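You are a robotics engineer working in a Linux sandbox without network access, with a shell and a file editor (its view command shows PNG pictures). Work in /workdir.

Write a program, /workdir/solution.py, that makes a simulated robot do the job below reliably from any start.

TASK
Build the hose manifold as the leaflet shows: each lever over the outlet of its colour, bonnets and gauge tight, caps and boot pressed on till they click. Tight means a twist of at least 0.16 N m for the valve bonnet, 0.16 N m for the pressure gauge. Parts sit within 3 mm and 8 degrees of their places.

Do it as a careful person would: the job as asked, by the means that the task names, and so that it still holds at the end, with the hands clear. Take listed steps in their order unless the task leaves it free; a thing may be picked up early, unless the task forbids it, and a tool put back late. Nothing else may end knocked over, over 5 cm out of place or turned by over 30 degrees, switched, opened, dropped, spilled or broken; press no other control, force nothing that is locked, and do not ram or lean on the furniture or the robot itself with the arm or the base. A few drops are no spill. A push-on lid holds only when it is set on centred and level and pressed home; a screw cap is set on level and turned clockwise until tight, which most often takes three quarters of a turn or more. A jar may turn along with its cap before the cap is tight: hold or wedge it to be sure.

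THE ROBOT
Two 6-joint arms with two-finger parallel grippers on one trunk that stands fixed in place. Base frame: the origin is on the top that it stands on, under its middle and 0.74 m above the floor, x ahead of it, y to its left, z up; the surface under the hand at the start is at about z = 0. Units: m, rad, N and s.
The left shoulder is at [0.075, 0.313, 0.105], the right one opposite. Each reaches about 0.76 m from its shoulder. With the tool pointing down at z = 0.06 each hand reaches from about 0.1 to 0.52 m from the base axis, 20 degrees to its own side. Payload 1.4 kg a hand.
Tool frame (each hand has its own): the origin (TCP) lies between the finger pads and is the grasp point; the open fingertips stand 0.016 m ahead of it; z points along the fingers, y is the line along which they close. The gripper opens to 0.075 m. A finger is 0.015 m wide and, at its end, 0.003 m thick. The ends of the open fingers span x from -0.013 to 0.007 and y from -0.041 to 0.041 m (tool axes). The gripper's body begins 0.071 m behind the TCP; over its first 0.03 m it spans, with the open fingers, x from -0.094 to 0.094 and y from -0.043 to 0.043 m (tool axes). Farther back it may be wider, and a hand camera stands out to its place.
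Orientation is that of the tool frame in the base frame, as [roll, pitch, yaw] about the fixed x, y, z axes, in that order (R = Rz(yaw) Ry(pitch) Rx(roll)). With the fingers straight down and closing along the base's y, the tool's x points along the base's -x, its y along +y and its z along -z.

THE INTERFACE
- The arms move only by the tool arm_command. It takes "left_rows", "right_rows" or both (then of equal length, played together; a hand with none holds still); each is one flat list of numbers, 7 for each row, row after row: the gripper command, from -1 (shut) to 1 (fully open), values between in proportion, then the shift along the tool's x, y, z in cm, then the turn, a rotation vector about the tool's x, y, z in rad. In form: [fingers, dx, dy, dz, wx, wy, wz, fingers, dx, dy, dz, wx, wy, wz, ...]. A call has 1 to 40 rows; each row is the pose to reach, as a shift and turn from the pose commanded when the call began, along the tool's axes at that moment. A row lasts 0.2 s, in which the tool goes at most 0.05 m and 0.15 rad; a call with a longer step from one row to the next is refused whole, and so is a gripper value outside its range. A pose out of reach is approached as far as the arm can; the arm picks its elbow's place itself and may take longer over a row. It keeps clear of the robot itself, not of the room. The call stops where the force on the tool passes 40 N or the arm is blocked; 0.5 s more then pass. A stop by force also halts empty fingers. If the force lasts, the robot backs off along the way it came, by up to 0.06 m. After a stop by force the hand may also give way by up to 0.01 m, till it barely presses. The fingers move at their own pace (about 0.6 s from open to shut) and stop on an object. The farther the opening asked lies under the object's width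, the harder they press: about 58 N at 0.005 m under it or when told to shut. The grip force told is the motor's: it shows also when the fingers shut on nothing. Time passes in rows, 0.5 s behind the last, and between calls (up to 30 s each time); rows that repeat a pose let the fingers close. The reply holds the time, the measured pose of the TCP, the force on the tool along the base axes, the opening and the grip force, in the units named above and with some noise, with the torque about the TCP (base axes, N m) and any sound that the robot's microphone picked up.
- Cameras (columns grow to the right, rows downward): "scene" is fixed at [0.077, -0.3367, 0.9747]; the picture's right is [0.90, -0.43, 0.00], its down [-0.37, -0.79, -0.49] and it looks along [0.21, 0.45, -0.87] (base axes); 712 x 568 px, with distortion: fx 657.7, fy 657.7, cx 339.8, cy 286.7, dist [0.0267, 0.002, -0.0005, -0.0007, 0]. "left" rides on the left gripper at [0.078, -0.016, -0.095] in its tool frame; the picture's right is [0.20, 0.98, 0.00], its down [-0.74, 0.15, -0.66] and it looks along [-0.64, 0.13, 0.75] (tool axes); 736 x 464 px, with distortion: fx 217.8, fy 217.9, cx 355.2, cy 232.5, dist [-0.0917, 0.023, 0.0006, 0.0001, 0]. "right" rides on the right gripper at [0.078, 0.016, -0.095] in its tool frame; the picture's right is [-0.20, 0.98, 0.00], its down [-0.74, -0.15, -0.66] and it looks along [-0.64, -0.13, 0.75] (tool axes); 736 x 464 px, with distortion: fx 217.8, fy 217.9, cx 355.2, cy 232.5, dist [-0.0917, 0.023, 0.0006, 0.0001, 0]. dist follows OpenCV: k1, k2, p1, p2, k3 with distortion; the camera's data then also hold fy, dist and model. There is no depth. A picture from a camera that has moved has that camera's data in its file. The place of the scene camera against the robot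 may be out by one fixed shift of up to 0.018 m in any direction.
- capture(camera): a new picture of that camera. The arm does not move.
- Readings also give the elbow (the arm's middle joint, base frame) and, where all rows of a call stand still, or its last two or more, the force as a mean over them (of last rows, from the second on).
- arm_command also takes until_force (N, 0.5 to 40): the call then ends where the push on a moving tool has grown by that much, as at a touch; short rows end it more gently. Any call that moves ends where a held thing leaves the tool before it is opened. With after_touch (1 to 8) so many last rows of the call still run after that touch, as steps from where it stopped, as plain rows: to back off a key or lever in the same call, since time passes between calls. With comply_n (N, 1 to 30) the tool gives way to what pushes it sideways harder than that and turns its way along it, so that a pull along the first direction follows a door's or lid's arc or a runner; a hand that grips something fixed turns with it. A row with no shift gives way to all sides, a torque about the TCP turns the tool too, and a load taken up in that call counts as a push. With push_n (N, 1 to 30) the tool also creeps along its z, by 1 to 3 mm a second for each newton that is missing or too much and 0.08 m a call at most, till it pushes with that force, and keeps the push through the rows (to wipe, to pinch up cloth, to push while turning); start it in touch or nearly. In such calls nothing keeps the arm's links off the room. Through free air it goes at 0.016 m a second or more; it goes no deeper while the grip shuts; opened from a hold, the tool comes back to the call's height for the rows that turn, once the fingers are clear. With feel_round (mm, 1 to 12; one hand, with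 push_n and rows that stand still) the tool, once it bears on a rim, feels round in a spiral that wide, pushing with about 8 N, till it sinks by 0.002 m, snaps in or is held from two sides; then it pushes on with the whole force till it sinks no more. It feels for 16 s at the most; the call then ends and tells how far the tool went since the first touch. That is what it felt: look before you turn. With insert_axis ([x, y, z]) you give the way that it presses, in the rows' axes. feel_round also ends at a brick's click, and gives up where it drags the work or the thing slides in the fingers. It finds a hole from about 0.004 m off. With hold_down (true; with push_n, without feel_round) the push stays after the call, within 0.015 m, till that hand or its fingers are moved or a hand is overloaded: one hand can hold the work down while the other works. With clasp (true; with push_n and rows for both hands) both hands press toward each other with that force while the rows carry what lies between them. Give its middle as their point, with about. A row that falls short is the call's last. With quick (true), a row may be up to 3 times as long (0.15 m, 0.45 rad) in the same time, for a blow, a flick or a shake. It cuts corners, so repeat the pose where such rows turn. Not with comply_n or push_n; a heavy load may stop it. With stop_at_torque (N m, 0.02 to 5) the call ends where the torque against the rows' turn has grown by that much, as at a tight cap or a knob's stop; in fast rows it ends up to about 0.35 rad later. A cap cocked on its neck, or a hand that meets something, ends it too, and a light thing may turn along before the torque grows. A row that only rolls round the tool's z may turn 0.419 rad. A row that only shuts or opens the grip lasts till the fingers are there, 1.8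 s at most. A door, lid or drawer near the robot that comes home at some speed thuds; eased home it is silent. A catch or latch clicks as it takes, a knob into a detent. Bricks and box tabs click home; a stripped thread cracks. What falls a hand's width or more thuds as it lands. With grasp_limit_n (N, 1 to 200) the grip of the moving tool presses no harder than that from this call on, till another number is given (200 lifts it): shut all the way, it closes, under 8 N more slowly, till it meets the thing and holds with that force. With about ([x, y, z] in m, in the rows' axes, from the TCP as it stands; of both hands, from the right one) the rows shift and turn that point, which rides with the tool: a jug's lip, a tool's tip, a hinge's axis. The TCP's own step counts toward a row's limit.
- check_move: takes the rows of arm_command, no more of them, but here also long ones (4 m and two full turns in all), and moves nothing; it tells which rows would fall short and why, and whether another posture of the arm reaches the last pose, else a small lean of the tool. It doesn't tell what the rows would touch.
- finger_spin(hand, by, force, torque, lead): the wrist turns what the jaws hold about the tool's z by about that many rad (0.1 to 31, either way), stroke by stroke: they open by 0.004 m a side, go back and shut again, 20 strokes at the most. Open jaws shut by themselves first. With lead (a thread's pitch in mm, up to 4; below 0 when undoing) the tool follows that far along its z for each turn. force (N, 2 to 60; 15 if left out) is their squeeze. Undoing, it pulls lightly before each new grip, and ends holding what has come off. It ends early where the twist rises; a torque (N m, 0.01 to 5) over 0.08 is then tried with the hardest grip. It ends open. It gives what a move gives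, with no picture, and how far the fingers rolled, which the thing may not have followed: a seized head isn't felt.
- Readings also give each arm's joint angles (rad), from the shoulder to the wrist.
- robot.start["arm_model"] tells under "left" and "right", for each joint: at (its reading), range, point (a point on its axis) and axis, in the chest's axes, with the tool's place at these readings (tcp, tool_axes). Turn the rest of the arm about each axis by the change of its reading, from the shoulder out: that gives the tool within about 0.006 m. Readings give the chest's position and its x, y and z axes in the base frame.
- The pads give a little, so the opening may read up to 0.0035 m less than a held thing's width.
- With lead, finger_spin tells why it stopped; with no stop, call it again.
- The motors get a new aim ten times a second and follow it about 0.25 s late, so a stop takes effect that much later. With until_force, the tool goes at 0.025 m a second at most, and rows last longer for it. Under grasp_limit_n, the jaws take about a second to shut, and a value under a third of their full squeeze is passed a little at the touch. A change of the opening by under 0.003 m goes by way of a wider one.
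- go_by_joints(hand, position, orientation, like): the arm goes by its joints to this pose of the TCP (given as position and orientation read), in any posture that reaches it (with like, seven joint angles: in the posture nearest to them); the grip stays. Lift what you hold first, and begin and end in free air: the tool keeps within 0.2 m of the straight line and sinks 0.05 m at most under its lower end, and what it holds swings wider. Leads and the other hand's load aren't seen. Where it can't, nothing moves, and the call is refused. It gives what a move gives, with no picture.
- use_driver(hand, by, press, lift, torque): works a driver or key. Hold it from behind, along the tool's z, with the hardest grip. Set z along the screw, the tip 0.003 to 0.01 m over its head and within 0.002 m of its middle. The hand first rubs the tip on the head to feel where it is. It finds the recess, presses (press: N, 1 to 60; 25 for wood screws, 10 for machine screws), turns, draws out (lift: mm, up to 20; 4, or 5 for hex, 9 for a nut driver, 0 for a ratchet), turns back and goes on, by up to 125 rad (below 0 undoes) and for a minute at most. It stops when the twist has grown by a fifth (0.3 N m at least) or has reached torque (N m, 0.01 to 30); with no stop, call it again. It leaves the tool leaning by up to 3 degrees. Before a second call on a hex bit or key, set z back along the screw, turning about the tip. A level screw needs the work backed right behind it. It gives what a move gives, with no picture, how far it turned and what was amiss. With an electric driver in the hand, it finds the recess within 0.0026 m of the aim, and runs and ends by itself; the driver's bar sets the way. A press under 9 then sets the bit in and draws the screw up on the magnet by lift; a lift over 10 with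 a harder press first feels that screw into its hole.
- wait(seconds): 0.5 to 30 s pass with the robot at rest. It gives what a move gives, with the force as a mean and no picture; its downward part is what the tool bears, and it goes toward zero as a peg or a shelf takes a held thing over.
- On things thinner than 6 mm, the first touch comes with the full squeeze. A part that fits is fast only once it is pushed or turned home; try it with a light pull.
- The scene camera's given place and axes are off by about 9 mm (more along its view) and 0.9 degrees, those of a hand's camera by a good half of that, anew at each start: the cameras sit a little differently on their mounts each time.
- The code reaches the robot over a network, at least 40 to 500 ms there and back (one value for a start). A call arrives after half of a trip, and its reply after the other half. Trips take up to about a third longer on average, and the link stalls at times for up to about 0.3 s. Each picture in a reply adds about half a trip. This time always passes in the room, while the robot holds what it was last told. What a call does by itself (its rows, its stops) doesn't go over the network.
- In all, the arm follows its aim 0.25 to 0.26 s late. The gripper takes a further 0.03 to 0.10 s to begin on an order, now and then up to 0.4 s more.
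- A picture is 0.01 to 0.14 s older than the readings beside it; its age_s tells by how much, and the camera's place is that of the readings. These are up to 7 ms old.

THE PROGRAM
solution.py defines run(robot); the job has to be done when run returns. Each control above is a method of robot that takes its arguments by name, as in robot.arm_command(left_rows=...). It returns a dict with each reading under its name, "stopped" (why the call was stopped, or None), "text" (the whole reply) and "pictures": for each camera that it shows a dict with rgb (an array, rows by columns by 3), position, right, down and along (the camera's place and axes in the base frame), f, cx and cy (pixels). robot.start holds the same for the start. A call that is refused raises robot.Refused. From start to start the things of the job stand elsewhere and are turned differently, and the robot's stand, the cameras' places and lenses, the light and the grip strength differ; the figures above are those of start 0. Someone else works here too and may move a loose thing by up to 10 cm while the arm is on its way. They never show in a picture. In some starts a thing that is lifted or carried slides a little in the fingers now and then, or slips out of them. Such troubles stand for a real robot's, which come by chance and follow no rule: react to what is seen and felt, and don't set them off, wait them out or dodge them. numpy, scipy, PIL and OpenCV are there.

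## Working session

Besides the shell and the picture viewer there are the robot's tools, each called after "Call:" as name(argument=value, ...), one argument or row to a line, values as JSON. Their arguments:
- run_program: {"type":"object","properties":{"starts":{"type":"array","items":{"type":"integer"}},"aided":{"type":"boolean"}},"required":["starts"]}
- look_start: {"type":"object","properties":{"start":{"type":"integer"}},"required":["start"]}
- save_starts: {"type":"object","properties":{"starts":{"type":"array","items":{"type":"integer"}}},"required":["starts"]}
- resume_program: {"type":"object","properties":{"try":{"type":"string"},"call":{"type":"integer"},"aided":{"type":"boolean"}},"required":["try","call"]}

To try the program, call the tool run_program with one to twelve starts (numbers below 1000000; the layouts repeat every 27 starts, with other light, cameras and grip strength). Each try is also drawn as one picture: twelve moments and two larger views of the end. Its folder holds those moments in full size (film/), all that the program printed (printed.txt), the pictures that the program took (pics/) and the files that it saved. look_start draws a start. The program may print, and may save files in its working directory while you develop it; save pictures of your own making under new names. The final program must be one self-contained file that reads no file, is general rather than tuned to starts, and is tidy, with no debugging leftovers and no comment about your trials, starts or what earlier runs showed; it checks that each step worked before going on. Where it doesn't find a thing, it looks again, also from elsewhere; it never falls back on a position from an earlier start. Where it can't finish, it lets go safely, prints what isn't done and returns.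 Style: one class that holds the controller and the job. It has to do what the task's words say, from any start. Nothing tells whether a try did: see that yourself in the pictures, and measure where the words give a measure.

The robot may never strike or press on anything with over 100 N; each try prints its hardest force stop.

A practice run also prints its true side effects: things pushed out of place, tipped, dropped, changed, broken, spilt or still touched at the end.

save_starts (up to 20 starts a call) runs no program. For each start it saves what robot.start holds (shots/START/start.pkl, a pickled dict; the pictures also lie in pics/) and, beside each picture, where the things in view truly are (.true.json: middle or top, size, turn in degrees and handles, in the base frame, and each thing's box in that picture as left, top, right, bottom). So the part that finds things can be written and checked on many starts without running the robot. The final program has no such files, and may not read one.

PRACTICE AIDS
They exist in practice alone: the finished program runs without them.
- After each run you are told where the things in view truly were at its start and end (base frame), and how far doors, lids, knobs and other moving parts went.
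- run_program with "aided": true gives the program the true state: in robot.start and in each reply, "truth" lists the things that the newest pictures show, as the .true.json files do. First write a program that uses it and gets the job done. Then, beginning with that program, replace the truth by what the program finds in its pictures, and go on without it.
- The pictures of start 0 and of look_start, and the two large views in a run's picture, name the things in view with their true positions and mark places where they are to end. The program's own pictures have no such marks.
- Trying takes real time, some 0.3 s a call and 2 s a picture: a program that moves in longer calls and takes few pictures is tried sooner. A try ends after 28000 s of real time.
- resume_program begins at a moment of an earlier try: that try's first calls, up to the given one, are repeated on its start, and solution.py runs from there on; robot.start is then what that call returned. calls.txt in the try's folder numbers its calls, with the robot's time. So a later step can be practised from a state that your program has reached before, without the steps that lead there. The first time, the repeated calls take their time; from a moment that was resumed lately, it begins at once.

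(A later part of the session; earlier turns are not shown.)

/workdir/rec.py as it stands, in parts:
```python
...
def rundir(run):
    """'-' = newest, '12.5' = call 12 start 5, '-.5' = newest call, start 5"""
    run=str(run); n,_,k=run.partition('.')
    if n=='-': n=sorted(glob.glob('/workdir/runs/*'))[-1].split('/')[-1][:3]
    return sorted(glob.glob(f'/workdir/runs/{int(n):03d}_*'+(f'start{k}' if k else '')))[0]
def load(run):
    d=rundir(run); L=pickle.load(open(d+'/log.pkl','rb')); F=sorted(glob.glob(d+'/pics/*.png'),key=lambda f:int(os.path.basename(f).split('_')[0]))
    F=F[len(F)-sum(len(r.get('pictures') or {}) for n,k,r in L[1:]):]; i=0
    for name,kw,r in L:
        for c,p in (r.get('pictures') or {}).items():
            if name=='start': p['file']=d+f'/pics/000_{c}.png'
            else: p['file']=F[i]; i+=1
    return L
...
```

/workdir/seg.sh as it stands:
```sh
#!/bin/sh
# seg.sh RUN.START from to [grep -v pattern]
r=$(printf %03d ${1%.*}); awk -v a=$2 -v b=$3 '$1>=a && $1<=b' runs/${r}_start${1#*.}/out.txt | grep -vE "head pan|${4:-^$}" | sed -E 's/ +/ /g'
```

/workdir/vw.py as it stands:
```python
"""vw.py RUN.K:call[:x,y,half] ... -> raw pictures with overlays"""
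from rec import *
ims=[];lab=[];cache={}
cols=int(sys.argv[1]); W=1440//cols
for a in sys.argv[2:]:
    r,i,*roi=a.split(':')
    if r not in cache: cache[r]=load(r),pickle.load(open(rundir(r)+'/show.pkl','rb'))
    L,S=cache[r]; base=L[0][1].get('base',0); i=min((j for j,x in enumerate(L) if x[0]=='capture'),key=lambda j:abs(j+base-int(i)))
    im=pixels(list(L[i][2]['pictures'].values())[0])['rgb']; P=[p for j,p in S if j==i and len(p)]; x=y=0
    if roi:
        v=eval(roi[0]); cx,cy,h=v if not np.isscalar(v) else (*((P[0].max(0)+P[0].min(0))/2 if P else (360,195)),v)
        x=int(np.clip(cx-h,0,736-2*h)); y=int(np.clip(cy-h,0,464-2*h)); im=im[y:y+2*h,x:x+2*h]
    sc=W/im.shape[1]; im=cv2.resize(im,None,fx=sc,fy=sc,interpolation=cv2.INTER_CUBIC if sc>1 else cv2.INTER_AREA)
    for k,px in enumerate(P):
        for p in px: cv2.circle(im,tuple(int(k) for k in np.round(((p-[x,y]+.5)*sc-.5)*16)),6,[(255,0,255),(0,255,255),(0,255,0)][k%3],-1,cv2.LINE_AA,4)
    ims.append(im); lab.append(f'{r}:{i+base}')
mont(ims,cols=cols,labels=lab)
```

```bash
cd /workdir; export OMP_NUM_THREADS=1 OPENBLAS_NUM_THREADS=1; ./seg.sh 49.188 858 868 "check " | cut -c1-170; grep -E "leaflet|^[0-9]+ body" runs/049_start188/out.txt; python3 - <<'E'
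from rec import *
L=load('49.188')
for i in range(866,900):
    n,k,r=L[i]
    if 'right_position' in r: print(i,n,len(k.get('right_rows',[]))//7,np.round(r['right_position'],4),np.round(r['right_orientation'],2),r['right_wrist_force'],r['right_joint angles'],r['stopped'] and r['stopped'][:40])
    else: print(i,n,[(t['name'],t['centre'],t['yaw']) for t in r.get('truth',[]) if 'lever' in t['name'] and t['centre'][2]<.05])
E
python3 vw.py 3 49.188:868 49.188:870 49.188:873 49.188:897 49.188:899 49.188:910
```

```text
858 look1 [8.8 8.6 0.0] 0.68
858 pick blue lever right [532.2 -103.5 7.5] yaw 16 tilt 16 skew -24 room 12 relay
860 not seen
862 look1 [-15.3 -12.5 -0.0] 0.81
862 pick blue lever right [517.4 -116.3 7.5] yaw 41 tilt 28 skew 0 room 14 relay
864 look1 [-11.0 -6.2 0.0] 0.61
864 pick blue lever right [506.8 -122.6 7.5] yaw 42 tilt 10 skew 0 room 14 relay
866 look1 [13.2 7.2 0.0] 0.75
866 pick blue lever right [520.3 -115.6 7.5] yaw -6 tilt 13 skew -48 room 13 relay
868 not seen
65 leaflet [584.3 269.8] 0.22
65 body [418.3 209.8 0.0] -0.08502 ['green', 'yellow', 'blue']
866 capture [('valve lever', [0.324, -0.104, 0.008], -172.0), ('valve lever', [0.433, -0.176, 0.008], -92.0), ('valve lever', [0.544, -0.1, 0.008], -27.0)]
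867 arm_command 15 [ 0.5645 -0.0908  0.1106] [ 3.07  0.47 -2.93] [-17.9, -8.5, -9.4] [0.384, 0.974, 0.0, 0.469, 1.218, 1.581, 0.157] None
868 capture [('valve lever', [0.324, -0.104, 0.008], -172.0), ('valve lever', [0.433, -0.176, 0.008], -92.0), ('valve lever', [0.544, -0.1, 0.008], -27.0)]
869 arm_command 18 [ 0.5331 -0.1051  0.1579] [-2.75  0.27 -1.7 ] [9.9, 4.9, 4.8] [0.463, 0.67, 0.0, 0.848, 1.155, 1.576, -0.932] None
870 capture [('valve lever', [0.324, -0.104, 0.008], -172.0), ('valve lever', [0.433, -0.176, 0.008], -92.0), ('valve lever', [0.544, -0.1, 0.008], -27.0)]
871 arm_command 13 [ 0.5608 -0.0967  0.1006] [ 3.07  0.44 -2.94] [-10.4, -3.6, -3.4] [0.374, 0.963, 0.0, 0.522, 1.21, 1.574, 0.155] None
872 arm_command 7 [ 0.5595 -0.0933  0.0318] [ 3.08  0.41 -2.96] [12.1, 4.4, 1.5] [0.382, 0.93, 0.0, 0.855, 0.944, 1.585, 0.178] None
873 capture [('valve lever', [0.324, -0.104, 0.008], -172.0), ('valve lever', [0.433, -0.176, 0.008], -92.0), ('valve lever', [0.544, -0.1, 0.008], -27.0)]
874 arm_command 2 [ 0.5644 -0.0931  0.0405] [ 3.07  0.43 -2.96] [-12.4, -5.3, -0.6] [0.379, 0.932, 0.0, 0.822, 0.955, 1.585, 0.18] None
875 arm_command 2 [ 0.5662 -0.0928  0.0401] [ 3.07  0.41 -2.96] [-12.7, -5.4, 1.9] [0.377, 0.972, 0.0, 0.745, 1.007, 1.583, 0.18] None
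876 arm_command 2 [ 0.5687 -0.0918  0.0401] [ 3.08  0.4  -2.96] [-11.8, -4.4, 2.4] [0.377, 1.021, 0.0, 0.651, 1.066, 1.581, 0.178] None
877 arm_command 2 [ 0.5811 -0.0858  0.0598] [ 3.05  0.45 -2.96] [-9.5, -4.0, 5.4] [0.375, 1.056, 0.0, 0.517, 1.107, 1.569, 0.178] None
878 arm_command 2 [ 0.5533 -0.0972 -0.0047] [ 2.95  0.19 -3.07] [-23.6, -9.2, 2.1] [0.326, 1.292, 0.0, 0.288, 1.332, 1.431, 0.253] stopped in row 2 (right hand): the force
879 arm_command 3 [ 0.5294 -0.1129  0.0214] [ 3.    0.12 -3.07] [2.9, 0.0, -1.3] [0.325, 1.299, 0.0, 0.161, 1.534, 1.47, 0.255] None
880 arm_command 2 [ 0.5205 -0.1155  0.0032] [ 3.01  0.06 -3.07] [-5.3, -1.6, -3.2] [0.323, 1.356, 0.0, 0.12, 1.576, 1.463, 0.255] stopped in row 2 (right hand): the arm w
881 arm_command 3 [ 0.5291 -0.1131 -0.0067] [ 3.01  0.09 -3.07] [-5.4, -0.8, -2.3] [0.321, 1.405, 0.0, 0.059, 1.557, 1.463, 0.255] stopped in row 3 (right hand): the arm w
882 arm_command 3 [ 0.5386 -0.11   -0.0096] [ 3.    0.13 -3.08] [-2.9, -1.0, 0.3] [0.321, 1.422, 0.0, 0.03, 1.524, 1.463, 0.255] stopped in row 3 (right hand): the arm w
883 arm_command 1 [ 0.5282 -0.1132 -0.0233] [ 3.01  0.07 -3.07] [-5.6, -1.1, -2.0] [0.321, 1.438, 0.0, 0.058, 1.545, 1.463, 0.255] None
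884 arm_command 2 [ 0.5437 -0.1136 -0.0123] [ 3.02  0.14 -3.08] [-7.1, -1.5, -4.6] [0.323, 1.391, 0.0, 0.105, 1.477, 1.494, 0.255] None
885 arm_command 2 [ 0.5696 -0.1055  0.0213] [ 2.99  0.28 -3.09] [0.3, 0.3, 4.1] [0.321, 1.281, 0.0, 0.201, 1.347, 1.496, 0.258] None
886 arm_command 2 [ 0.5777 -0.1015  0.0502] [ 2.95  0.35 -3.1 ] [-2.2, -1.8, 16.0] [0.318, 1.227, 0.0, 0.206, 1.321, 1.48, 0.264] None
887 arm_command 2 [ 0.5859 -0.0988  0.0802] [ 2.92  0.43 -3.12] [-3.1, -2.3, 20.3] [0.316, 1.185, 0.0, 0.183, 1.304, 1.471, 0.265] None
888 arm_command 2 [ 0.5926 -0.0989  0.1067] [ 2.89  0.49 -3.13] [1.3, 1.1, 3.4] [0.311, 1.162, 0.0, 0.14, 1.3, 1.464, 0.262] stopped in row 2 (right hand): the arm w
889 arm_command 4 [ 0.5901 -0.0998  0.0864] [ 2.9   0.45 -3.12] [-1.9, -1.2, 17.3] [0.311, 1.169, 0.0, 0.199, 1.283, 1.464, 0.26] None
890 arm_command 2 [ 0.5969 -0.0979  0.1121] [ 2.88  0.52 -3.13] [-2.6, -1.2, -2.5] [0.309, 1.152, 0.0, 0.148, 1.276, 1.463, 0.26] stopped in row 2 (right hand): the arm w
891 arm_command 3 [ 0.5923 -0.0993  0.0695] [ 2.91  0.43 -3.12] [-0.3, 0.0, -3.9] [0.309, 1.196, 0.0, 0.213, 1.26, 1.461, 0.26] None
892 arm_command 3 [ 0.6011 -0.0959  0.0751] [ 2.89  0.47 -3.12] [-3.6, -1.7, 3.9] [0.309, 1.15, 0.0, 0.297, 1.178, 1.459, 0.26] None
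893 arm_command 1 [ 0.6088 -0.0934  0.1034] [ 2.86  0.55 -3.14] [-3.9, -1.2, 2.8] [0.309, 1.112, 0.0, 0.281, 1.154, 1.459, 0.262] None
894 arm_command 9 [ 0.602  -0.0968  0.1734] [2.79 0.66 3.1 ] [11.3, 3.6, 3.2] [0.3, 0.869, 0.0, 0.522, 1.023, 1.435, 0.269] stopped in row 9 (right hand): the arm w
895 go_by_joints 0 [ 0.6026 -0.0967  0.1819] [2.78 0.68 3.1 ] [-9.5, -2.0, -4.7] [0.3, 0.848, 0.0, 0.536, 1.007, 1.435, 0.269] None
896 arm_command 25 [ 0.5402 -0.1081  0.1126] [-2.97  0.37 -1.61] [-13.4, -5.2, -5.8] [0.368, 0.864, 0.0, 0.646, 1.321, 1.304, -1.089] None
897 capture [('valve lever', [0.324, -0.104, 0.008], -172.0), ('valve lever', [0.433, -0.176, 0.008], -92.0), ('valve lever', [0.535, -0.102, 0.008], -27.0)]
898 arm_command 7 [ 0.5307 -0.1061  0.0353] [-3.09  0.33 -1.65] [0.7, -0.4, 2.8] [0.377, 0.915, 0.0, 0.846, 1.183, 1.302, -1.079] None
899 capture [('valve lever', [0.324, -0.104, 0.008], -172.0), ('valve lever', [0.433, -0.176, 0.008], -92.0), ('valve lever', [0.535, -0.102, 0.008], -27.0)]
```

View /workdir/v/a.png

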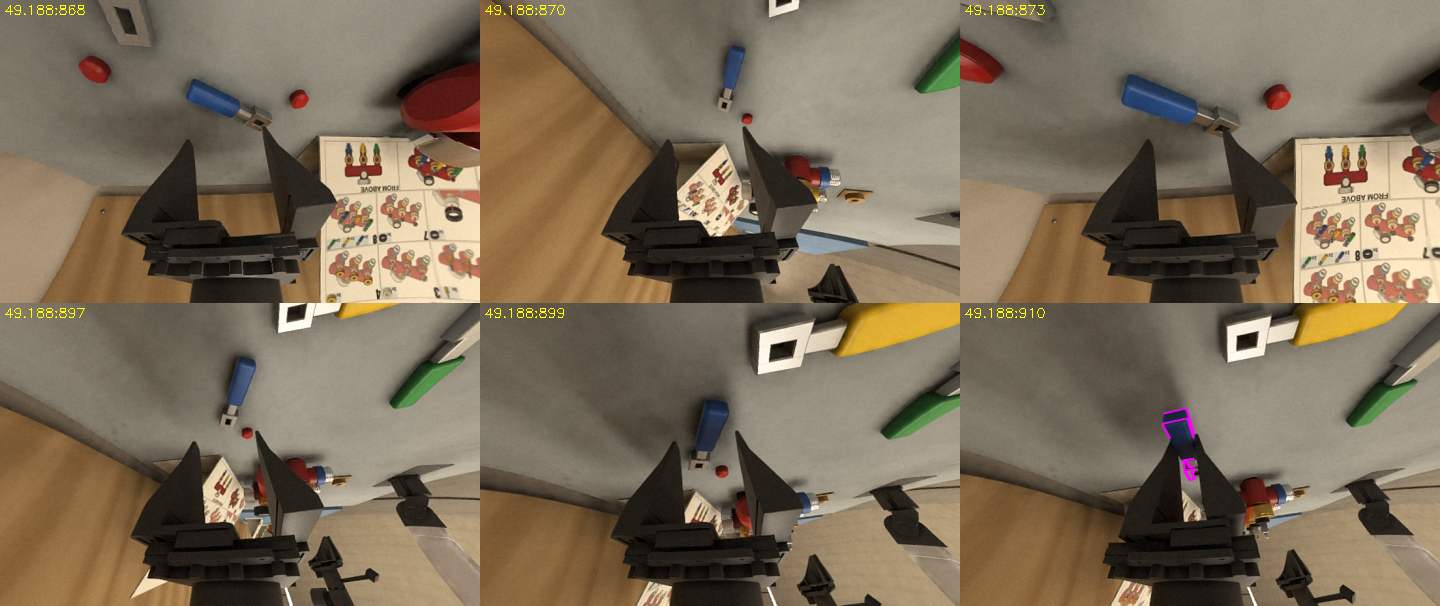

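```bash
cd /workdir; export OMP_NUM_THREADS=1 OPENBLAS_NUM_THREADS=1; python3 - <<'E'
from rec import *
L=load('49.188'); G=pickle.load(open(rundir('49.188')+'/lags.pkl','rb'))
I=[i for i,x in enumerate(L) if x[0]=='arm_command']
print(len(I),len(G))
for i,g in zip(I,G):
    if g[0]==-1 and i<880 and (i>780 or len(L[i][1]['right_rows'])>70):
        t=[l for l in L[i][2]['text'].split('\n') if not l.startswith(("time", "left", "right", "chest", "taken", "stops so", "head pan"))]
        print(i,len(L[i][1]['right_rows'])//7,'aim',np.round(g[3],2),'lag',np.round(1000*(g[3]-g[4])).astype(int),'minelbow %.2f'%min(r[2] for r in g[5]),t)
print([ (i,x[1].get('hand')) for i,x in enumerate(L) if x[0]=='go_by_joints'])
E
```

```text
989 989
6 19 aim [-0.7  -0.06  1.63  1.33  1.57 -0.  ] lag [-5 -4 -4 -4 -3  7] minelbow 1.63 []
7 25 aim [ 0.52  0.11  1.49  1.37  1.57 -0.  ] lag [-1  2 -3  5 11 -6] minelbow 1.47 []
11 17 aim [1.03 0.09 1.57 1.37 1.55 1.19] lag [  9 -18  10 -10  -9  14] minelbow 1.47 []
13 13 aim [ 1.06 -0.08  1.76  1.44  1.58 -0.01] lag [ 16 -14  11   6  14  -9] minelbow 1.71 []
15 15 aim [ 0.83  0.08  1.58  1.37  1.57 -1.18] lag [ -7  12 -13 -15  -6 -16] minelbow 1.58 []
17 18 aim [0.34 0.11 1.17 1.32 1.58 0.01] lag [ -9 -18 -21 -16  10  15] minelbow 1.17 []
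21 15 aim [ 0.23  0.05  1.61  1.37  1.6  -1.18] lag [ 10 -19  14 -12  13 -14] minelbow 1.50 []
23 25 aim [0.32 0.18 1.49 1.36 1.57 1.11] lag [  8 -20   9 -11  11  20] minelbow 1.44 []
25 17 aim [-0.22  0.29  1.3   1.32  1.56 -0.01] lag [ -5 -25  16 -12 -11 -13] minelbow 1.26 []
31 22 aim [-0.7  -0.06  1.63  1.33  1.57 -0.  ] lag [-2  3  1 -6 -7  5] minelbow 1.61 []
708 23 aim [0.2  0.14 1.74 0.98 1.56 0.06] lag [  5 -22  14 -16   5   7] minelbow 1.62 []
722 29 aim [1.29 0.14 1.97 0.81 1.54 0.07] lag [  2   9  18 -17   3  -2] minelbow 1.88 []
730 38 aim [-0.71 -0.06  1.62  1.24  1.58  0.05] lag [-1 -9  2 -6 -2  1] minelbow 1.62 []
764 20 aim [ 0.11 -0.17  2.04  0.99  1.56  0.06] lag [  8  -8  13 -17   3   5] minelbow 1.93 []
778 31 aim [1.29 0.15 1.96 0.83 1.54 0.07] lag [  1   7  14 -16   2  -4] minelbow 1.87 []
781 3 aim [1.29 0.2  2.01 0.76 1.54 0.06] lag [-1 19  0  1  1  1] minelbow 2.01 []
782 3 aim [1.29 0.22 2.01 0.76 1.54 0.06] lag [-2 34  0  0  0 -1] minelbow 2.01 []
783 1 aim [1.29 0.18 2.01 0.76 1.53 0.06] lag [-1  0  1 -1 -2 -1] minelbow 2.01 []
784 4 aim [1.29 0.18 2.01 0.76 1.54 0.06] lag [-1  0  0  0 -1  0] minelbow 2.01 []
785 5 aim [1.28 0.11 1.84 0.97 1.54 0.04] lag [ -5 -22 -17  11  -2 -10] minelbow 1.84 []
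786 38 aim [-0.71 -0.06  1.61  1.25  1.58  0.05] lag [-5 -6 -4 -5 -4  0] minelbow 1.61 []
844 33 aim [ 0.54  0.44  1.55  0.38  1.64 -1.2 ] lag [  4  16   5 -14   7  13] minelbow 1.44 []
846 3 aim [ 0.52  0.6   1.28  0.48  1.61 -1.21] lag [ -6  24 -23  29  -8  -1] minelbow 1.28 []
847 8 aim [ 0.54  0.66  1.53  0.18  1.64 -1.2 ] lag [  4  24   7 -13  11   7] minelbow 1.50 []
848 2 aim [ 0.54  0.64  1.52  0.17  1.65 -1.21] lag [  2   2   2 -18   8   0] minelbow 1.52 []
849 3 aim [ 0.53  0.68  1.52  0.18  1.64 -1.21] lag [ 1 31 -4  4  1  2] minelbow 1.52 []
850 3 aim [ 0.53  0.69  1.52  0.18  1.64 -1.21] lag [ 0 40  0  4 -1 -1] minelbow 1.52 []
851 1 aim [ 0.53  0.65  1.52  0.18  1.64 -1.21] lag [ 2  1  2 -1 -1  0] minelbow 1.52 []
852 27 aim [ 0.47  0.39  2.05  0.17  1.56 -1.24] lag [-14  36  57 164 -31  25] minelbow 2.02 []
853 2 aim [ 0.48  0.36  2.    0.01  1.59 -1.26] lag [-1  3  3  7 -9  3] minelbow 2.00 []
854 5 aim [ 0.47  0.25  1.86  0.2   1.6  -1.27] lag [ -2 -25 -18  22  -7  -5] minelbow 1.86 []
855 18 aim [ 0.4   0.94  0.54  1.38  1.44 -0.63] lag [  4  20 -59  68 -11   3] minelbow 0.54 []
857 9 aim [ 0.37  0.98  0.46  1.37  1.35 -0.66] lag [  5  31 -41 121   5  -2] minelbow 0.46 []
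859 12 aim [ 0.39  0.93  0.61  1.2   1.49 -0.21] lag [  8   1 -59  27   8   9] minelbow 0.38 []
861 14 aim [ 0.47  0.76  0.63  1.42  1.59 -0.92] lag [  5  28 -31  52   7 -11] minelbow 0.63 []
863 12 aim [ 0.36  0.76  0.85  1.05  1.25 -0.61] lag [  1 -32  21 -28   0   7] minelbow 0.57 []
865 10 aim [ 0.4   0.88  0.68  1.31  1.44 -0.64] lag [  8  32 -36   6   3   3] minelbow 0.68 []
867 15 aim [0.39 1.02 0.39 1.39 1.59 0.16] lag [  3  45 -82 176   6   5] minelbow 0.39 []
869 18 aim [ 0.47  0.73  0.64  1.38  1.58 -0.93] lag [  10   58 -204  230    0    1] minelbow 0.63 []
871 13 aim [0.37 1.02 0.38 1.4  1.57 0.18] lag [  -3   57 -139  188   -3   23] minelbow 0.38 []
872 7 aim [0.39 0.87 0.89 1.04 1.6  0.19] lag [  7 -60  37  97  11  15] minelbow 0.84 []
874 2 aim [0.38 0.93 0.86 1.08 1.59 0.18] lag [  2  -4  37 129   4  -3] minelbow 0.86 []
875 2 aim [0.38 0.97 0.82 1.12 1.58 0.18] lag [  2  -3  77 109   3   0] minelbow 0.82 []
876 2 aim [0.38 1.01 0.74 1.18 1.58 0.18] lag [  0 -11  95 112   1   1] minelbow 0.74 []
877 2 aim [0.38 1.06 0.65 1.25 1.58 0.18] lag [  2   3 134 142  11   0] minelbow 0.65 []
878 2 aim [0.38 1.12 0.52 1.34 1.58 0.18] lag [  50 -173  230   10  147  -75] minelbow 0.52 ['stopped in row 2 (right hand): the force on the tool passed its limit at 40 N (the readings are from after the stop); the commanded pose is now the measured one']
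879 3 aim [0.33 1.22 0.29 1.48 1.47 0.25] lag [  2 -82 127 -52   0  -1] minelbow 0.29 []
[(2, 'left'), (5, 'right'), (380, 'left'), (459, 'left'), (558, 'left'), (659, 'left'), (895, 'right')]
```

```bash
cd /workdir; export OMP_NUM_THREADS=1 OPENBLAS_NUM_THREADS=1; cat > w2.py <<'E'
from rec import *
import sys
def show(run,lo,hi,side=1):
    L=load(run); G=pickle.load(open(rundir(run)+'/lags.pkl','rb')); I=[i for i,x in enumerate(L) if x[0]=='arm_command']; print(run,[i for i,x in enumerate(L) if x[0]=='go_by_joints'])
    for i,g in zip(I,G):
        if g[0]==side and lo<=i<=hi:
            n='left' if side==1 else 'right'
            print(i,len(L[i][1][n+'_rows'])//7,'q',np.round(g[4],2)[1:5],'cmd',np.round(1000*(g[3]-g[2])).astype(int),'lag',np.round(1000*(g[3]-g[4])).astype(int),L[i][2][n+'_wrist_force'],'STOP'*bool(L[i][2]['stopped']))
if __name__=='__main__':
    for a in sys.argv[1:]:
        r,lo,hi,*s=a.split(':'); show(r,int(lo),int(hi),*map(int,s))
E
python3 w2.py 49.181:899:922 49.185:685:730 49.180:925:960 | sed -E 's/ +/ /g;s/\[ /[/g'; ./seg.sh 49.185 685 735 "check |touch" | cut -c1-100
```

```text
49.181 [2, 5, 411, 535, 647, 775, 929, 1033, 1328]
900 4 q [0.96 0.62 1. 1.5 ] cmd [0 22 -156 -23 -5 -4] lag [2 -41 8 -36 -1 -5] [4.9, -10.3, 1.8] 
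901 7 q [1.02 0.73 0.87 1.51] cmd [12 85 115 -148 17 -8] lag [5 24 5 -12 8 -8] [-3.0, 7.3, 1.0] 
903 2 q [1.02 0.73 0.87 1.51] cmd [0 0 0 3 4 0] lag [2 4 -4 0 0 -1] [-2.4, 5.5, -1.7] 
904 2 q [1.04 0.72 0.87 1.51] cmd [0 29 0 -4 -6 0] lag [0 14 7 -3 -3 0] [-6.6, 14.0, -1.7] 
905 2 q [1.04 0.71 0.88 1.51] cmd [0 -33 0 3 -4 0] lag [-1 -34 10 -7 -1 -1] [-1.6, 3.4, -3.8] 
906 2 q [1.04 0.7 0.88 1.51] cmd [0 -34 0 0 0 0] lag [-1 -32 9 -4 -1 0] [-2.1, 4.0, -4.1] 
907 2 q [1.04 0.68 0.9 1.51] cmd [0 0 0 4 4 0] lag [1 1 22 -9 0 1] [-5.7, 11.9, -2.3] 
908 2 q [1.06 0.68 0.9 1.51] cmd [0 38 0 6 0 0] lag [1 11 1 1 0 0] [-6.6, 13.4, -2.5] 
909 2 q [1.06 0.65 0.91 1.51] cmd [0 -37 0 0 -6 0] lag [2 -35 29 -7 -1 1] [-2.6, 3.9, -3.6] 
910 3 q [1.09 0.63 0.92 1.51] cmd [0 46 0 0 0 0] lag [0 18 17 -10 -2 -2] [-7.7, 13.9, -1.1] 
911 3 q [1.1 0.61 0.93 1.51] cmd [0 46 0 0 0 0] lag [0 34 22 -14 0 1] [-6.8, 13.1, 2.7] 
912 1 q [1.09 0.61 0.93 1.51] cmd [0 0 0 0 0 0] lag [0 5 3 0 0 -2] [-6.0, 11.8, -2.8] 
913 2 q [1.09 0.57 0.99 1.5 ] cmd [0 -41 0 43 -19 0] lag [-1 -35 33 -12 -16 1] [-2.7, 5.2, -3.5] 
914 2 q [1.13 0.53 1.02 1.5 ] cmd [0 31 0 3 0 0] lag [1 -6 42 -24 0 1] [-2.8, 4.9, -0.5] 
915 2 q [1.11 0.45 1.06 1.5 ] cmd [0 -37 0 4 -5 0] lag [-1 -25 83 -40 -3 -1] [-4.4, 9.1, -1.0] 
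916 2 q [1.2 0.39 1.1 1.5 ] cmd [0 63 0 24 0 0] lag [-1 -21 57 -15 -1 0] [-2.1, 5.4, -0.1] 
917 2 q [1.26 0.25 1.19 1.5 ] cmd [0 -39 0 9 0 0] lag [0 -103 142 -84 0 1] [0.8, -1.8, -3.1] 
918 2 q [1.26 0.25 1.18 1.5 ] cmd [0 -38 0 -6 0 0] lag [0 -33 -4 1 0 -1] [0.6, -1.9, -2.8] 
919 2 q [1.16 0.35 1.13 1.5 ] cmd [0 -35 0 0 0 0] lag [0 58 -100 52 0 -1] [2.0, -4.6, -1.6] 
920 3 q [1.14 0.49 1.06 1.5 ] cmd [0 46 0 0 0 0] lag [0 72 -135 67 0 1] [-0.2, 0.2, -3.0] 
921 3 q [1.12 0.55 1.03 1.5 ] cmd [0 47 0 0 0 0] lag [0 66 -63 35 -1 0] [1.1, -0.4, 1.3] 
922 3 q [1.09 0.61 1. 1.5 ] cmd [0 47 0 0 0 0] lag [0 72 -54 34 1 0] [0.3, -0.6, 2.3] 
49.185 [2, 5, 398, 480, 572, 657]
685 2 q [0.78 0.69 1.45 1.57] cmd [0 26 -1 38 -3 0] lag [-1 21 0 36 -2 -1] [-5.9, 0.6, -2.1] 
686 2 q [0.78 0.68 1.45 1.57] cmd [0 -1 -1 41 0 0] lag [1 -2 4 38 0 0] [2.8, -0.9, 0.9] 
687 4 q [0.78 0.69 1.44 1.57] cmd [0 55 -1 0 0 0] lag [0 55 -11 11 -3 0] [-17.2, 1.2, -0.2] 
688 2 q [0.78 0.67 1.44 1.58] cmd [0 -32 -1 0 0 0] lag [0 -38 22 -6 -4 -1] [7.3, 0.0, 2.0] 
690 2 q [0.78 0.67 1.45 1.57] cmd [0 -27 -1 44 -20 0] lag [-1 -21 2 40 -12 0] [-6.0, 0.8, -5.4] 
691 2 q [0.79 0.67 1.44 1.57] cmd [0 25 -1 46 0 0] lag [-1 17 -3 48 -2 0] [-9.9, 1.2, -4.1] 
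692 2 q [0.79 0.66 1.45 1.57] cmd [0 -29 -1 50 0 0] lag [0 -30 8 45 0 0] [11.3, -0.6, 3.1] 
693 2 q [0.78 0.67 1.45 1.57] cmd [0 -1 -1 55 0 0] lag [0 4 -13 59 -1 1] [-9.4, 0.7, -6.7] 
694 2 q [0.78 0.66 1.45 1.57] cmd [0 -27 -1 55 0 0] lag [0 -28 15 51 1 0] [4.6, -0.7, 0.9] 
695 2 q [0.79 0.67 1.45 1.57] cmd [0 25 -1 65 0 0] lag [0 20 -11 70 0 0] [-13.5, 0.6, -6.6] 
696 2 q [0.79 0.66 1.45 1.57] cmd [0 -30 -1 67 0 0] lag [0 -29 6 64 0 0] [-5.1, 0.7, -6.3] 
697 4 q [0.79 0.66 1.44 1.57] cmd [0 53 -1 0 0 0] lag [-1 44 3 8 -1 0] [1.6, -0.2, 7.6] 
698 2 q [0.79 0.65 1.44 1.57] cmd [0 -35 -1 0 0 0] lag [0 -33 8 -1 1 0] [8.1, -0.6, 1.7] 
699 2 q [0.79 0.64 1.45 1.57] cmd [0 -30 -1 61 -2 0] lag [0 -27 8 53 0 0] [10.4, 0.2, 2.4] 
700 2 q [0.79 0.66 1.45 1.57] cmd [0 -1 -1 62 0 0] lag [-1 4 -18 66 0 1] [-4.3, 0.9, -5.0] 
701 2 q [0.79 0.65 1.45 1.57] cmd [0 -27 -1 59 2 0] lag [0 -29 6 55 -2 0] [8.3, -0.8, 0.7] 
702 2 q [0.79 0.65 1.45 1.57] cmd [0 -1 -1 64 -2 0] lag [0 -2 -2 65 1 -1] [6.3, -0.4, 2.4] 
703 2 q [0.79 0.65 1.45 1.57] cmd [0 -27 -1 68 0 0] lag [0 -27 -1 65 0 0] [10.7, 0.4, 1.7] 
704 2 q [0.79 0.65 1.45 1.57] cmd [0 -31 -1 69 0 0] lag [1 -30 -1 68 0 1] [8.4, 0.0, 1.1] 
705 2 q [0.78 0.67 1.45 1.57] cmd [0 -1 -1 72 -2 0] lag [-1 4 -14 78 0 0] [-8.6, 0.7, -6.1] 
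706 4 q [0.79 0.66 1.43 1.57] cmd [0 50 -1 0 0 0] lag [0 38 6 11 -2 0] [-15.1, 1.1, -3.2] 
707 2 q [0.79 0.65 1.44 1.57] cmd [0 -39 -1 0 0 0] lag [-1 -32 8 -4 -1 1] [9.8, -1.0, 2.6] 
708 2 q [0.78 0.66 1.45 1.57] cmd [0 -1 -1 69 0 0] lag [1 2 -11 61 1 0] [-8.1, 1.1, -5.4] 
709 2 q [0.79 0.66 1.45 1.57] cmd [0 -28 -1 60 0 0] lag [0 -29 0 55 -1 -1] [11.9, -0.5, 2.9] 
710 2 q [0.78 0.66 1.45 1.57] cmd [0 -32 -1 60 0 0] lag [-1 -29 -4 60 1 1] [4.8, -0.3, -1.5] 
711 2 q [0.78 0.67 1.45 1.57] cmd [0 -1 -1 62 2 0] lag [0 -2 -4 63 -1 0] [-3.2, -0.5, -3.4] 
712 2 q [0.78 0.67 1.45 1.57] cmd [0 -29 -1 64 -2 0] lag [0 -27 -1 64 -1 0] [-1.7, 0.0, -5.1] 
713 2 q [0.78 0.66 1.45 1.57] cmd [0 -31 -1 68 0 0] lag [0 -32 1 67 0 0] [0.2, 0.5, -3.5] 
714 2 q [0.78 0.66 1.45 1.57] cmd [0 -35 -1 72 0 0] lag [1 -33 1 71 0 -1] [0.3, 0.0, -3.6] 
715 4 q [0.79 0.67 1.44 1.57] cmd [0 54 -1 0 0 0] lag [0 44 -5 15 -1 1] [-9.5, 1.0, 0.2] 
716 2 q [0.79 0.66 1.44 1.57] cmd [0 -40 -1 0 0 0] lag [0 -39 9 -6 0 0] [4.0, -1.5, -1.8] 
717 2 q [0.76 0.65 1.45 1.57] cmd [0 -49 -1 0 0 0] lag [0 -25 4 -3 0 0] [10.1, -0.5, 4.5] 
718 1 q [0.76 0.66 1.44 1.57] cmd [0 -1 -1 -1 0 0] lag [1 0 -7 3 0 -1] [-2.8, 0.7, -1.6] 
719 2 q [0.78 0.66 1.44 1.57] cmd [0 37 -1 51 -3 0] lag [0 20 -4 49 -3 0] [-4.3, 0.7, -2.0] 
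720 2 q [0.78 0.66 1.45 1.57] cmd [0 -1 -1 51 -1 0] lag [0 0 -1 48 2 1] [-6.4, 1.0, -5.1] 
721 2 q [0.78 0.66 1.45 1.57] cmd [0 -1 -1 52 2 0] lag [0 -3 3 51 -3 0] [3.8, 0.5, 0.6] 
722 2 q [0.78 0.66 1.45 1.57] cmd [0 -1 -1 57 -2 0] lag [0 0 -2 57 -1 0] [-0.5, -0.2, -0.2] 
723 2 q [0.78 0.66 1.45 1.57] cmd [0 -1 -1 60 0 0] lag [0 -1 -1 58 0 0] [-1.0, -0.2, -1.8] 
724 2 q [0.78 0.66 1.45 1.57] cmd [0 -1 -1 62 0 0] lag [0 -2 1 62 0 0] [2.0, -0.4, 0.7] 
725 2 q [0.78 0.64 1.45 1.57] cmd [0 -1 -1 67 0 0] lag [-1 2 17 69 -1 -1] [-7.0, 0.6, -4.4] 
726 4 q [0.8 0.65 1.43 1.57] cmd [0 68 -1 -1 0 0] lag [0 45 -6 12 0 0] [-4.7, 0.7, 2.6] 
727 2 q [0.79 0.65 1.43 1.57] cmd [0 -39 -1 0 0 0] lag [-1 -27 -7 0 0 0] [8.0, -0.4, 1.4] 
729 2 q [0.79 0.65 1.45 1.58] cmd [0 -29 -1 76 5 0] lag [-1 -29 3 59 -2 0] [9.8, -0.8, 1.6] 
730 2 q [0.78 0.66 1.45 1.58] cmd [0 -31 -1 67 0 0] lag [0 -23 -5 67 0 1] [8.0, -0.4, 0.9] 
49.180 [2, 5, 362, 437, 528, 664]
925 4 q [0.75 0.78 1.32 1.87] cmd [0 40 -4 -6 3 0] lag [-2 17 -4 -6 3 0] [-4.6, 4.5, -2.4] 
926 2 q [0.73 0.78 1.32 1.87] cmd [0 -44 -4 -5 3 0] lag [2 -34 -2 -6 4 0] [5.5, -6.3, 0.7] 
928 2 q [0.73 0.78 1.31 1.87] cmd [0 20 -4 -7 9 0] lag [1 18 -5 2 4 2] [-1.6, 2.1, -0.2] 
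929 2 q [0.73 0.78 1.31 1.87] cmd [0 -6 -4 0 3 0] lag [0 -6 -4 -2 2 0] [-1.0, 1.9, -1.9] 
930 2 q [0.73 0.78 1.31 1.87] cmd [0 -6 -4 -2 3 0] lag [1 -6 -4 -5 3 0] [-4.0, 3.7, -4.2] 
931 4 q [0.75 0.78 1.31 1.87] cmd [0 49 -4 -5 3 0] lag [0 34 -4 -5 3 0] [-2.9, 2.5, 2.5] 
932 2 q [0.74 0.78 1.31 1.87] cmd [0 -46 -4 -5 3 0] lag [2 -37 -2 -6 3 0] [3.9, -2.9, -1.2] 
934 2 q [0.74 0.78 1.32 1.87] cmd [0 -6 -4 -4 3 0] lag [0 -7 -1 -7 3 2] [-5.9, 5.6, -4.7] 
935 4 q [0.76 0.76 1.32 1.87] cmd [0 47 -4 -5 3 0] lag [0 26 10 -13 2 1] [-9.5, 8.5, -2.7] 
936 2 q [0.76 0.75 1.33 1.87] cmd [0 -46 -4 -5 3 0] lag [1 -44 12 -15 3 0] [2.4, -4.1, -1.3] 
937 2 q [0.76 0.75 1.34 1.87] cmd [0 -6 -4 -3 5 0] lag [0 -7 -4 -8 4 -1] [0.6, -1.1, 0.2] 
938 2 q [0.76 0.75 1.33 1.87] cmd [0 -32 -4 -8 5 0] lag [-2 -30 -3 -5 3 0] [4.0, -4.7, -0.5] 
939 2 q [0.76 0.75 1.34 1.88] cmd [0 -6 -4 -5 8 0] lag [1 -7 -4 -5 7 0] [-0.5, 0.8, -1.8] 
940 4 q [0.78 0.73 1.35 1.87] cmd [0 45 -4 -5 3 0] lag [-1 25 14 -17 3 -1] [-8.3, 8.5, -1.9] 
941 2 q [0.77 0.72 1.35 1.87] cmd [0 -46 -4 -5 3 0] lag [1 -43 5 -11 3 0] [1.6, -1.9, -2.3] 
942 2 q [0.76 0.71 1.36 1.88] cmd [0 -54 -4 -5 3 0] lag [-1 -43 1 -9 2 0] [-1.1, 1.0, -3.9] 
943 1 q [0.76 0.71 1.36 1.88] cmd [0 -6 -4 -5 3 0] lag [0 -7 -4 -5 3 0] [0.6, -0.5, -1.8] 
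944 2 q [0.77 0.71 1.37 1.87] cmd [0 23 -4 1 -1 0] lag [1 19 0 -8 3 0] [-4.6, 4.8, -1.6] 
945 2 q [0.78 0.7 1.37 1.87] cmd [0 21 -4 -5 0 0] lag [0 7 4 -6 3 0] [-4.8, 3.8, -4.4] 
946 2 q [0.78 0.68 1.38 1.87] cmd [0 -35 -4 0 3 0] lag [0 -33 16 -17 2 -1] [-3.7, 3.3, -5.0] 
947 2 q [0.79 0.68 1.39 1.87] cmd [0 23 -4 -3 3 0] lag [-1 11 2 -6 2 1] [-5.8, 5.1, -4.5] 
948 2 q [0.79 0.68 1.39 1.87] cmd [0 -6 -4 -2 3 0] lag [0 -6 -2 -5 3 0] [-6.7, 7.2, -5.5] 
949 4 q [0.81 0.67 1.39 1.87] cmd [0 46 -4 -4 3 0] lag [-1 32 1 -5 3 0] [-5.7, 5.0, -0.3] 
950 2 q [0.8 0.66 1.4 1.87] cmd [0 -46 -4 -4 3 0] lag [0 -44 8 -10 3 0] [-1.8, 2.0, -4.8] 
951 2 q [0.8 0.64 1.41 1.87] cmd [0 -52 -4 -4 3 0] lag [0 -51 14 -15 3 -1] [3.7, -2.7, -2.0] 
952 1 q [0.78 0.64 1.41 1.87] cmd [0 -6 -4 -5 3 0] lag [0 12 -7 -2 3 0] [1.5, -2.0, 1.7] 
953 2 q [0.8 0.64 1.4 1.87] cmd [0 40 -4 -6 27 0] lag [0 21 -2 -4 22 0] [-1.5, -0.8, 2.8] 
954 2 q [0.82 0.64 1.41 1.88] cmd [0 24 -4 -2 12 0] lag [0 8 1 -13 4 0] [-1.1, -0.1, 0.2] 
955 2 q [0.82 0.63 1.41 1.88] cmd [0 -35 -4 -9 3 0] lag [0 -33 -1 -8 4 0] [2.8, -3.7, -0.9] 
956 2 q [0.82 0.63 1.42 1.88] cmd [0 -6 -4 -6 3 0] lag [-1 -8 0 -9 3 0] [-5.8, 6.1, -5.5] 
957 2 q [0.82 0.61 1.42 1.88] cmd [0 -6 -4 -6 7 0] lag [0 -6 18 -9 4 -1] [-4.2, 4.6, -3.0] 
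958 2 q [0.82 0.61 1.42 1.88] cmd [0 27 -4 15 3 0] lag [0 26 -4 11 4 1] [-5.6, 5.5, -2.6] 
959 2 q [0.82 0.61 1.42 1.88] cmd [0 29 -4 1 3 0] lag [-1 27 -1 -1 2 -1] [-8.7, 10.1, -3.4] 
960 4 q [0.83 0.59 1.43 1.88] cmd [0 56 -4 -5 3 0] lag [0 48 9 -11 3 0] [-7.0, 6.0, 2.0] 
686 steer 7 [-4.3 0.0 -0.8]
687 peck boot 106 0 (0, 0) [5.4 0.2 2.4] lag [55.4]
689 held 0.54 [-1.3 0.4 11.6] axis [-29.5 19.1]
689 station 0.61 [1.3 -0.6 0.0]
696 steer 7 [-10.2 0.5 0.3]
697 peck boot 106 1 (0, 0) [13.1 -0.7 1.0] lag [44.4]
705 steer 7 [-10.4 1.0 1.5]
706 peck boot 106 2 (1, 0) [15.7 -1.2 -0.7] lag [38.3]
714 steer 7 [-11.3 0.2 -0.3]
715 peck boot 106 3 (-1, 0) [13.4 -0.4 -0.9] lag [44.4]
717 pull 11.6 [10.1, -0.5, 4.5]
725 steer 7 [-13.5 0.9 -6.5]
726 peck boot 106 4 (2, 0) [18.1 -1.1 -0.5] lag [45.2]
728 held 0.51 [-3.1 0.4 13.2] axis [-61.7 30.0]
728 station 0.57 [-0.2 0.5 0.0]
735 steer 7 [-15.0 1.8 -2.5]
```

```bash
cd /workdir; export OMP_NUM_THREADS=1 OPENBLAS_NUM_THREADS=1; cat > w3.py <<'E'
from rec import *
R=[]
for d in sorted(glob.glob('runs/04[3489]_*')):
    if not os.path.exists(d+'/lags.pkl'): continue
    G=pickle.load(open(d+'/lags.pkl','rb'))
    R+=[np.r_[g[0],g[3],g[4],g[2],int(d[5:8])*1000+int(d.split('start')[1])] for g in G]
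R=np.array(R); pickle.dump(R,open('w3.pkl','wb')); print(len(R))
L=pickle.load(open(rundir('49.188')+'/log.pkl','rb')); print(L[0][2]['arm_model']['left']['range'])
aim,q=R[:,1:7],R[:,7:13]; lag=aim-q
for lo,hi in ((1.3,1.4),(1.4,1.44),(1.44,1.47),(1.47,1.5),(1.5,1.53),(1.53,1.6)):
    for e0,e1 in ((0,.5),(.5,.8),(.8,1.2),(1.2,3)):
        k=(aim[:,3]>lo)&(aim[:,3]<=hi)&(aim[:,2]>e0)&(aim[:,2]<=e1)
        if k.sum(): print(lo,hi,'elbow',e0,e1,k.sum(),'lag',np.percentile(lag[k,3],[10,50,90]).round(3),'q max',q[k,3].max().round(3))
k=(q[:,3]>1.47); print(np.c_[R[k,0],q[k],R[k,-1]][::max(1,k.sum()//25)].round(2))
E
python3 w3.py
```

```text
24140
[[-2.58309, 3.01942], [-1.53589, 2.05949], [0.0, 0.0], [0.03491, 3.05433], [-1.53589, 1.53589], [0.03491, 3.10669], [-2.05949, 2.05949]]
1.3 1.4 elbow 0 0.5 38 lag [-0.02   0.03   0.124] q max 1.416
1.3 1.4 elbow 0.5 0.8 624 lag [-0.012 -0.002  0.023] q max 1.43
1.3 1.4 elbow 0.8 1.2 2274 lag [-0.011  0.     0.02 ] q max 1.432
1.3 1.4 elbow 1.2 3 1742 lag [-0.015 -0.002  0.011] q max 1.427
1.4 1.44 elbow 0 0.5 65 lag [-0.017  0.011  0.076] q max 1.473
1.4 1.44 elbow 0.5 0.8 264 lag [-0.013 -0.002  0.018] q max 1.47
1.4 1.44 elbow 0.8 1.2 846 lag [-0.01   0.     0.016] q max 1.464
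1.4 1.44 elbow 1.2 3 197 lag [-0.013  0.001  0.011] q max 1.52
1.44 1.47 elbow 0 0.5 57 lag [-0.     0.036  0.062] q max 1.512
1.44 1.47 elbow 0.5 0.8 196 lag [-0.008  0.001  0.019] q max 1.495
1.44 1.47 elbow 0.8 1.2 540 lag [-0.012  0.001  0.013] q max 1.493
1.44 1.47 elbow 1.2 3 181 lag [-0.01   0.008  0.017] q max 1.494
1.47 1.5 elbow 0 0.5 42 lag [-0.003  0.06   0.089] q max 1.543
1.47 1.5 elbow 0.5 0.8 135 lag [-0.005  0.005  0.045] q max 1.514
1.47 1.5 elbow 0.8 1.2 529 lag [-0.005  0.002  0.011] q max 1.516
1.47 1.5 elbow 1.2 3 151 lag [-0.012  0.009  0.03 ] q max 1.511
1.5 1.53 elbow 0 0.5 53 lag [-0.012  0.013  0.114] q max 1.575
1.5 1.53 elbow 0.5 0.8 183 lag [-0.004  0.008  0.066] q max 1.535
1.5 1.53 elbow 0.8 1.2 229 lag [-0.001  0.007  0.018] q max 1.527
1.5 1.53 elbow 1.2 3 61 lag [-0.008  0.008  0.036] q max 1.53
1.53 1.6 elbow 0 0.5 48 lag [-0.006  0.006  0.02 ] q max 1.557
1.53 1.6 elbow 0.5 0.8 19 lag [0.003 0.01  0.041] q max 1.531
1.53 1.6 elbow 0.8 1.2 68 lag [0.006 0.013 0.016] q max 1.526
1.53 1.6 elbow 1.2 3 29 lag [0.012 0.017 0.036] q max 1.522
[[   -1.       0.01     0.39     1.22     1.48     1.56     0.01 43113.  ]
 [    1.       0.48     0.6      0.96     1.52     1.53    -0.03 43113.  ]
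 [    1.       0.23     0.54     0.99     1.5      1.61     0.01 43115.  ]
 [    1.       0.23     0.56     1.       1.5      1.61     0.02 43115.  ]
 [    1.       0.01     0.63     0.95     1.49     1.61     0.02 43118.  ]
 [    1.      -0.03    -0.32     2.23     1.47     1.53     0.16 43121.  ]
 [    1.       0.45     0.76     0.74     1.52     1.54     0.02 43121.  ]
 [    1.       0.18     0.54     1.03     1.52     1.59     0.04 43130.  ]
 [    1.      -0.07     0.55     1.02     1.47     1.52    -0.22 43130.  ]
 [    1.       0.18     0.59     0.98     1.52     1.61     0.03 43133.  ]
 [    1.       0.62     0.75     0.7      1.48     1.77     0.6  43133.  ]
 [    1.       0.47     0.66     0.84     1.49     1.56    -0.01 43134.  ]
 [    1.       0.63     0.55     0.99     1.47     1.62     0.02 48156.  ]
 [    1.      -0.79     0.72     0.9      1.47     1.61    -1.09 48169.  ]
 [    1.       0.15     0.56     1.01     1.49     1.44    -0.93 49168.  ]
 [    1.       0.22     0.53     1.02     1.49     1.65     0.3  49169.  ]
 [    1.      -1.58     0.27     1.45     1.51     1.21     0.48 49169.  ]
 [    1.       0.18     0.48     1.35     1.5      1.57     0.02 49173.  ]
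 [    1.      -0.06     0.5      1.13     1.49     1.58    -0.01 49176.  ]
 [    1.      -0.41     0.52     1.01     1.49     1.6      0.34 49177.  ]
 [    1.       0.48     0.7      0.85     1.51     1.6     -0.02 49178.  ]
 [   -1.       0.01     0.38     1.22     1.48     1.56     0.01 49180.  ]
 [    1.       0.75     0.92     0.43     1.54     1.87     0.71 49180.  ]
 [    1.       0.52     0.73     0.79     1.51     1.54    -0.02 49180.  ]
 [    1.       0.3      0.99     0.35     1.52     1.62     0.39 49181.  ]
 [    1.       0.45     0.63     0.85     1.48     1.58     0.3  49188.  ]]
```

```bash
cd /workdir; export OMP_NUM_THREADS=1 OPENBLAS_NUM_THREADS=1; ./seg.sh 49.185 655 688 "check |touch" | cut -c1-120;  ./seg.sh 49.185 823 850 "check |touch" | cut -c1-120; grep -E "leaflet|^[0-9]+ body" runs/049_start185/out.txt; python3 w2.py 49.185:674:686  49.185:824:836 | sed -E 's/ +/ /g;s/\[ /[/g'; python3 vw.py 2 49.185:678 49.185:689 49.185:728 49.185:825
```

```text
655 station 0.00 [0.0 0.0 0.0]
655 CHECK gauge 1.11 [0.6 0.4 3.3] heading 0.0 fast 1.11 1.11
655 == checkpoint gauge_port
655 ===== boot port t=1273 real=1973
655 pick boot left [227.6 64.4 9.9] yaw 0 tilt 13 skew 0 room 36 direct
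659 look1 [0.4 -0.4 -0.0] 0.93
661 look2 failed
663 gone
663 pick boot left [265.1 -10.2 9.9] yaw 0 tilt 13 skew 0 room 26 direct
665 look1 [-0.8 0.6 0.0] 0.90
667 look2 [-0.2 0.9 0.0] 0.87 depth z 0.6
668 steer 1 [0.3 -0.9 -0.0]
669 width 0.054 [1.8 -0.0 8.8]
671 held 0.77 [1.5 0.3 8.4] axis [0.7 -4.5]
673 held 0.71 [1.5 0.3 8.4] axis [-14.2 3.1]
673 station 0.60 [1.1 -0.7 0.0]
678 steer 5 [-0.9 -0.1 -0.7]
679 held 0.71 [1.5 0.2 8.4] axis [5.8 21.0]
679 station 0.52 [1.2 0.8 0.0]
686 steer 7 [-4.3 0.0 -0.8]
687 peck boot 106 0 (0, 0) [5.4 0.2 2.4] lag [55.4]
823 held 0.89 [3.3 0.1 8.3] axis [-4.6 10.3]
825 held 0.69 [3.4 0.2 8.4] axis [1.1 5.9]
825 station 0.51 [0.7 2.9 0.0]
827 steer 2 [0.1 -0.5 0.2]
828 held 0.69 [3.4 0.2 8.4] axis [-0.1 -33.0]
828 station 0.48 [-0.2 -1.5 0.0]
829 steer 1 [0.1 0.1 0.2]
830 peck boot 106 0 (0, 0) [-1.5 -0.4 -0.4] lag [43.8]
832 held 0.75 [3.2 0.2 8.6] axis [19.2 -21.5]
832 station 0.83 [-0.0 0.6 0.0]
833 steer 1 [-0.1 0.1 1.1]
834 peck boot 106 1 (0, 0) [-1.6 -1.2 -1.5] lag [40.8]
842 steer 7 [0.4 0.1 0.6]
843 peck boot 106 2 (1, 0) [-0.9 -0.8 -0.3] lag [45.0]
847 steer 3 [-0.3 0.2 0.3]
848 peck boot 106 3 (-1, 0) [-1.0 -1.0 0.0] lag [46.7]
65 leaflet [609.6 314.6] 0.23
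65 body [423.6 264.6 0.0] 4.664 ['green', 'yellow', 'blue']
49.185 [2, 5, 398, 480, 572, 657]
674 2 q [0.75 0.7 1.45 1.57] cmd [0 35 -1 20 -25 0] lag [1 25 0 15 -7 1] [-0.2, -0.1, 1.3] 
675 2 q [0.76 0.7 1.45 1.57] cmd [0 27 -1 5 0 0] lag [-1 24 -4 6 -1 -1] [-4.5, 0.0, -0.4] 
676 2 q [0.76 0.7 1.45 1.57] cmd [0 -1 -1 4 0 0] lag [0 -2 2 2 0 0] [2.6, 0.4, 0.8] 
677 2 q [0.76 0.7 1.45 1.57] cmd [0 -1 -1 4 0 0] lag [1 -2 2 3 0 0] [4.7, 0.2, 1.8] 
678 2 q [0.76 0.7 1.45 1.57] cmd [0 -1 -1 4 0 0] lag [0 1 -5 6 0 0] [-5.4, 0.0, -3.0] 
680 2 q [0.76 0.7 1.45 1.57] cmd [0 33 -1 0 5 0] lag [0 24 8 0 -4 1] [-1.4, 0.6, 1.4] 
681 2 q [0.77 0.7 1.45 1.57] cmd [0 29 -1 7 -6 0] lag [1 21 -6 9 1 -1] [-5.6, 0.8, -0.8] 
682 2 q [0.77 0.69 1.45 1.57] cmd [0 -1 -1 5 0 0] lag [0 -3 6 1 -1 0] [-3.2, -0.2, -0.8] 
683 2 q [0.77 0.69 1.44 1.57] cmd [0 -1 -1 6 -2 0] lag [-1 4 3 12 -2 0] [-10.8, 0.1, -5.6] 
684 2 q [0.77 0.69 1.45 1.57] cmd [0 28 -1 32 0 0] lag [0 22 5 30 -1 0] [-4.5, -0.1, 0.2] 
685 2 q [0.78 0.69 1.45 1.57] cmd [0 26 -1 38 -3 0] lag [-1 21 0 36 -2 -1] [-5.9, 0.6, -2.1] 
686 2 q [0.78 0.68 1.45 1.57] cmd [0 -1 -1 41 0 0] lag [1 -2 4 38 0 0] [2.8, -0.9, 0.9] 
49.185 [2, 5, 398, 480, 572, 657]
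824 33 q [0.64 0.89 1.31 1.58] cmd [1405 499 -1035 534 -10 8] lag [-5 -23 7 -11 2 -11] [11.6, -1.1, 4.6] 
826 2 q [0.64 0.91 1.29 1.61] cmd [0 29 -1 -8 37 0] lag [-2 22 -12 6 10 -1] [-8.5, 0.5, -2.7] 
827 2 q [0.64 0.9 1.3 1.62] cmd [0 -27 -1 -1 7 0] lag [-1 -27 6 -5 -5 1] [6.2, -0.7, 1.3] 
829 2 q [0.65 0.91 1.29 1.61] cmd [0 30 -1 -1 -8 0] lag [1 22 -5 2 3 0] [-6.0, 0.0, -1.0] 
830 4 q [0.66 0.91 1.3 1.61] cmd [0 53 -1 -1 0 0] lag [-1 44 -2 -4 0 1] [-8.7, 0.0, 1.4] 
831 2 q [0.65 0.9 1.3 1.61] cmd [0 -38 -1 -1 0 0] lag [0 -34 6 -10 -2 -1] [3.4, -0.7, -0.4] 
833 2 q [0.65 0.9 1.29 1.62] cmd [0 -1 -1 -8 4 0] lag [-1 -3 -1 0 -2 0] [2.9, -0.6, 1.0] 
834 4 q [0.66 0.9 1.3 1.61] cmd [0 51 -1 -1 0 0] lag [-1 41 -1 -6 3 0] [-10.0, 1.4, -3.2] 
835 2 q [0.65 0.89 1.31 1.61] cmd [0 -41 -1 -1 0 0] lag [0 -25 9 -9 0 0] [7.2, -0.1, 2.0] 
836 2 q [0.65 0.9 1.3 1.62] cmd [0 29 -1 -21 7 0] lag [0 22 -10 -12 -4 0] [-8.2, 1.7, -3.2] 
```

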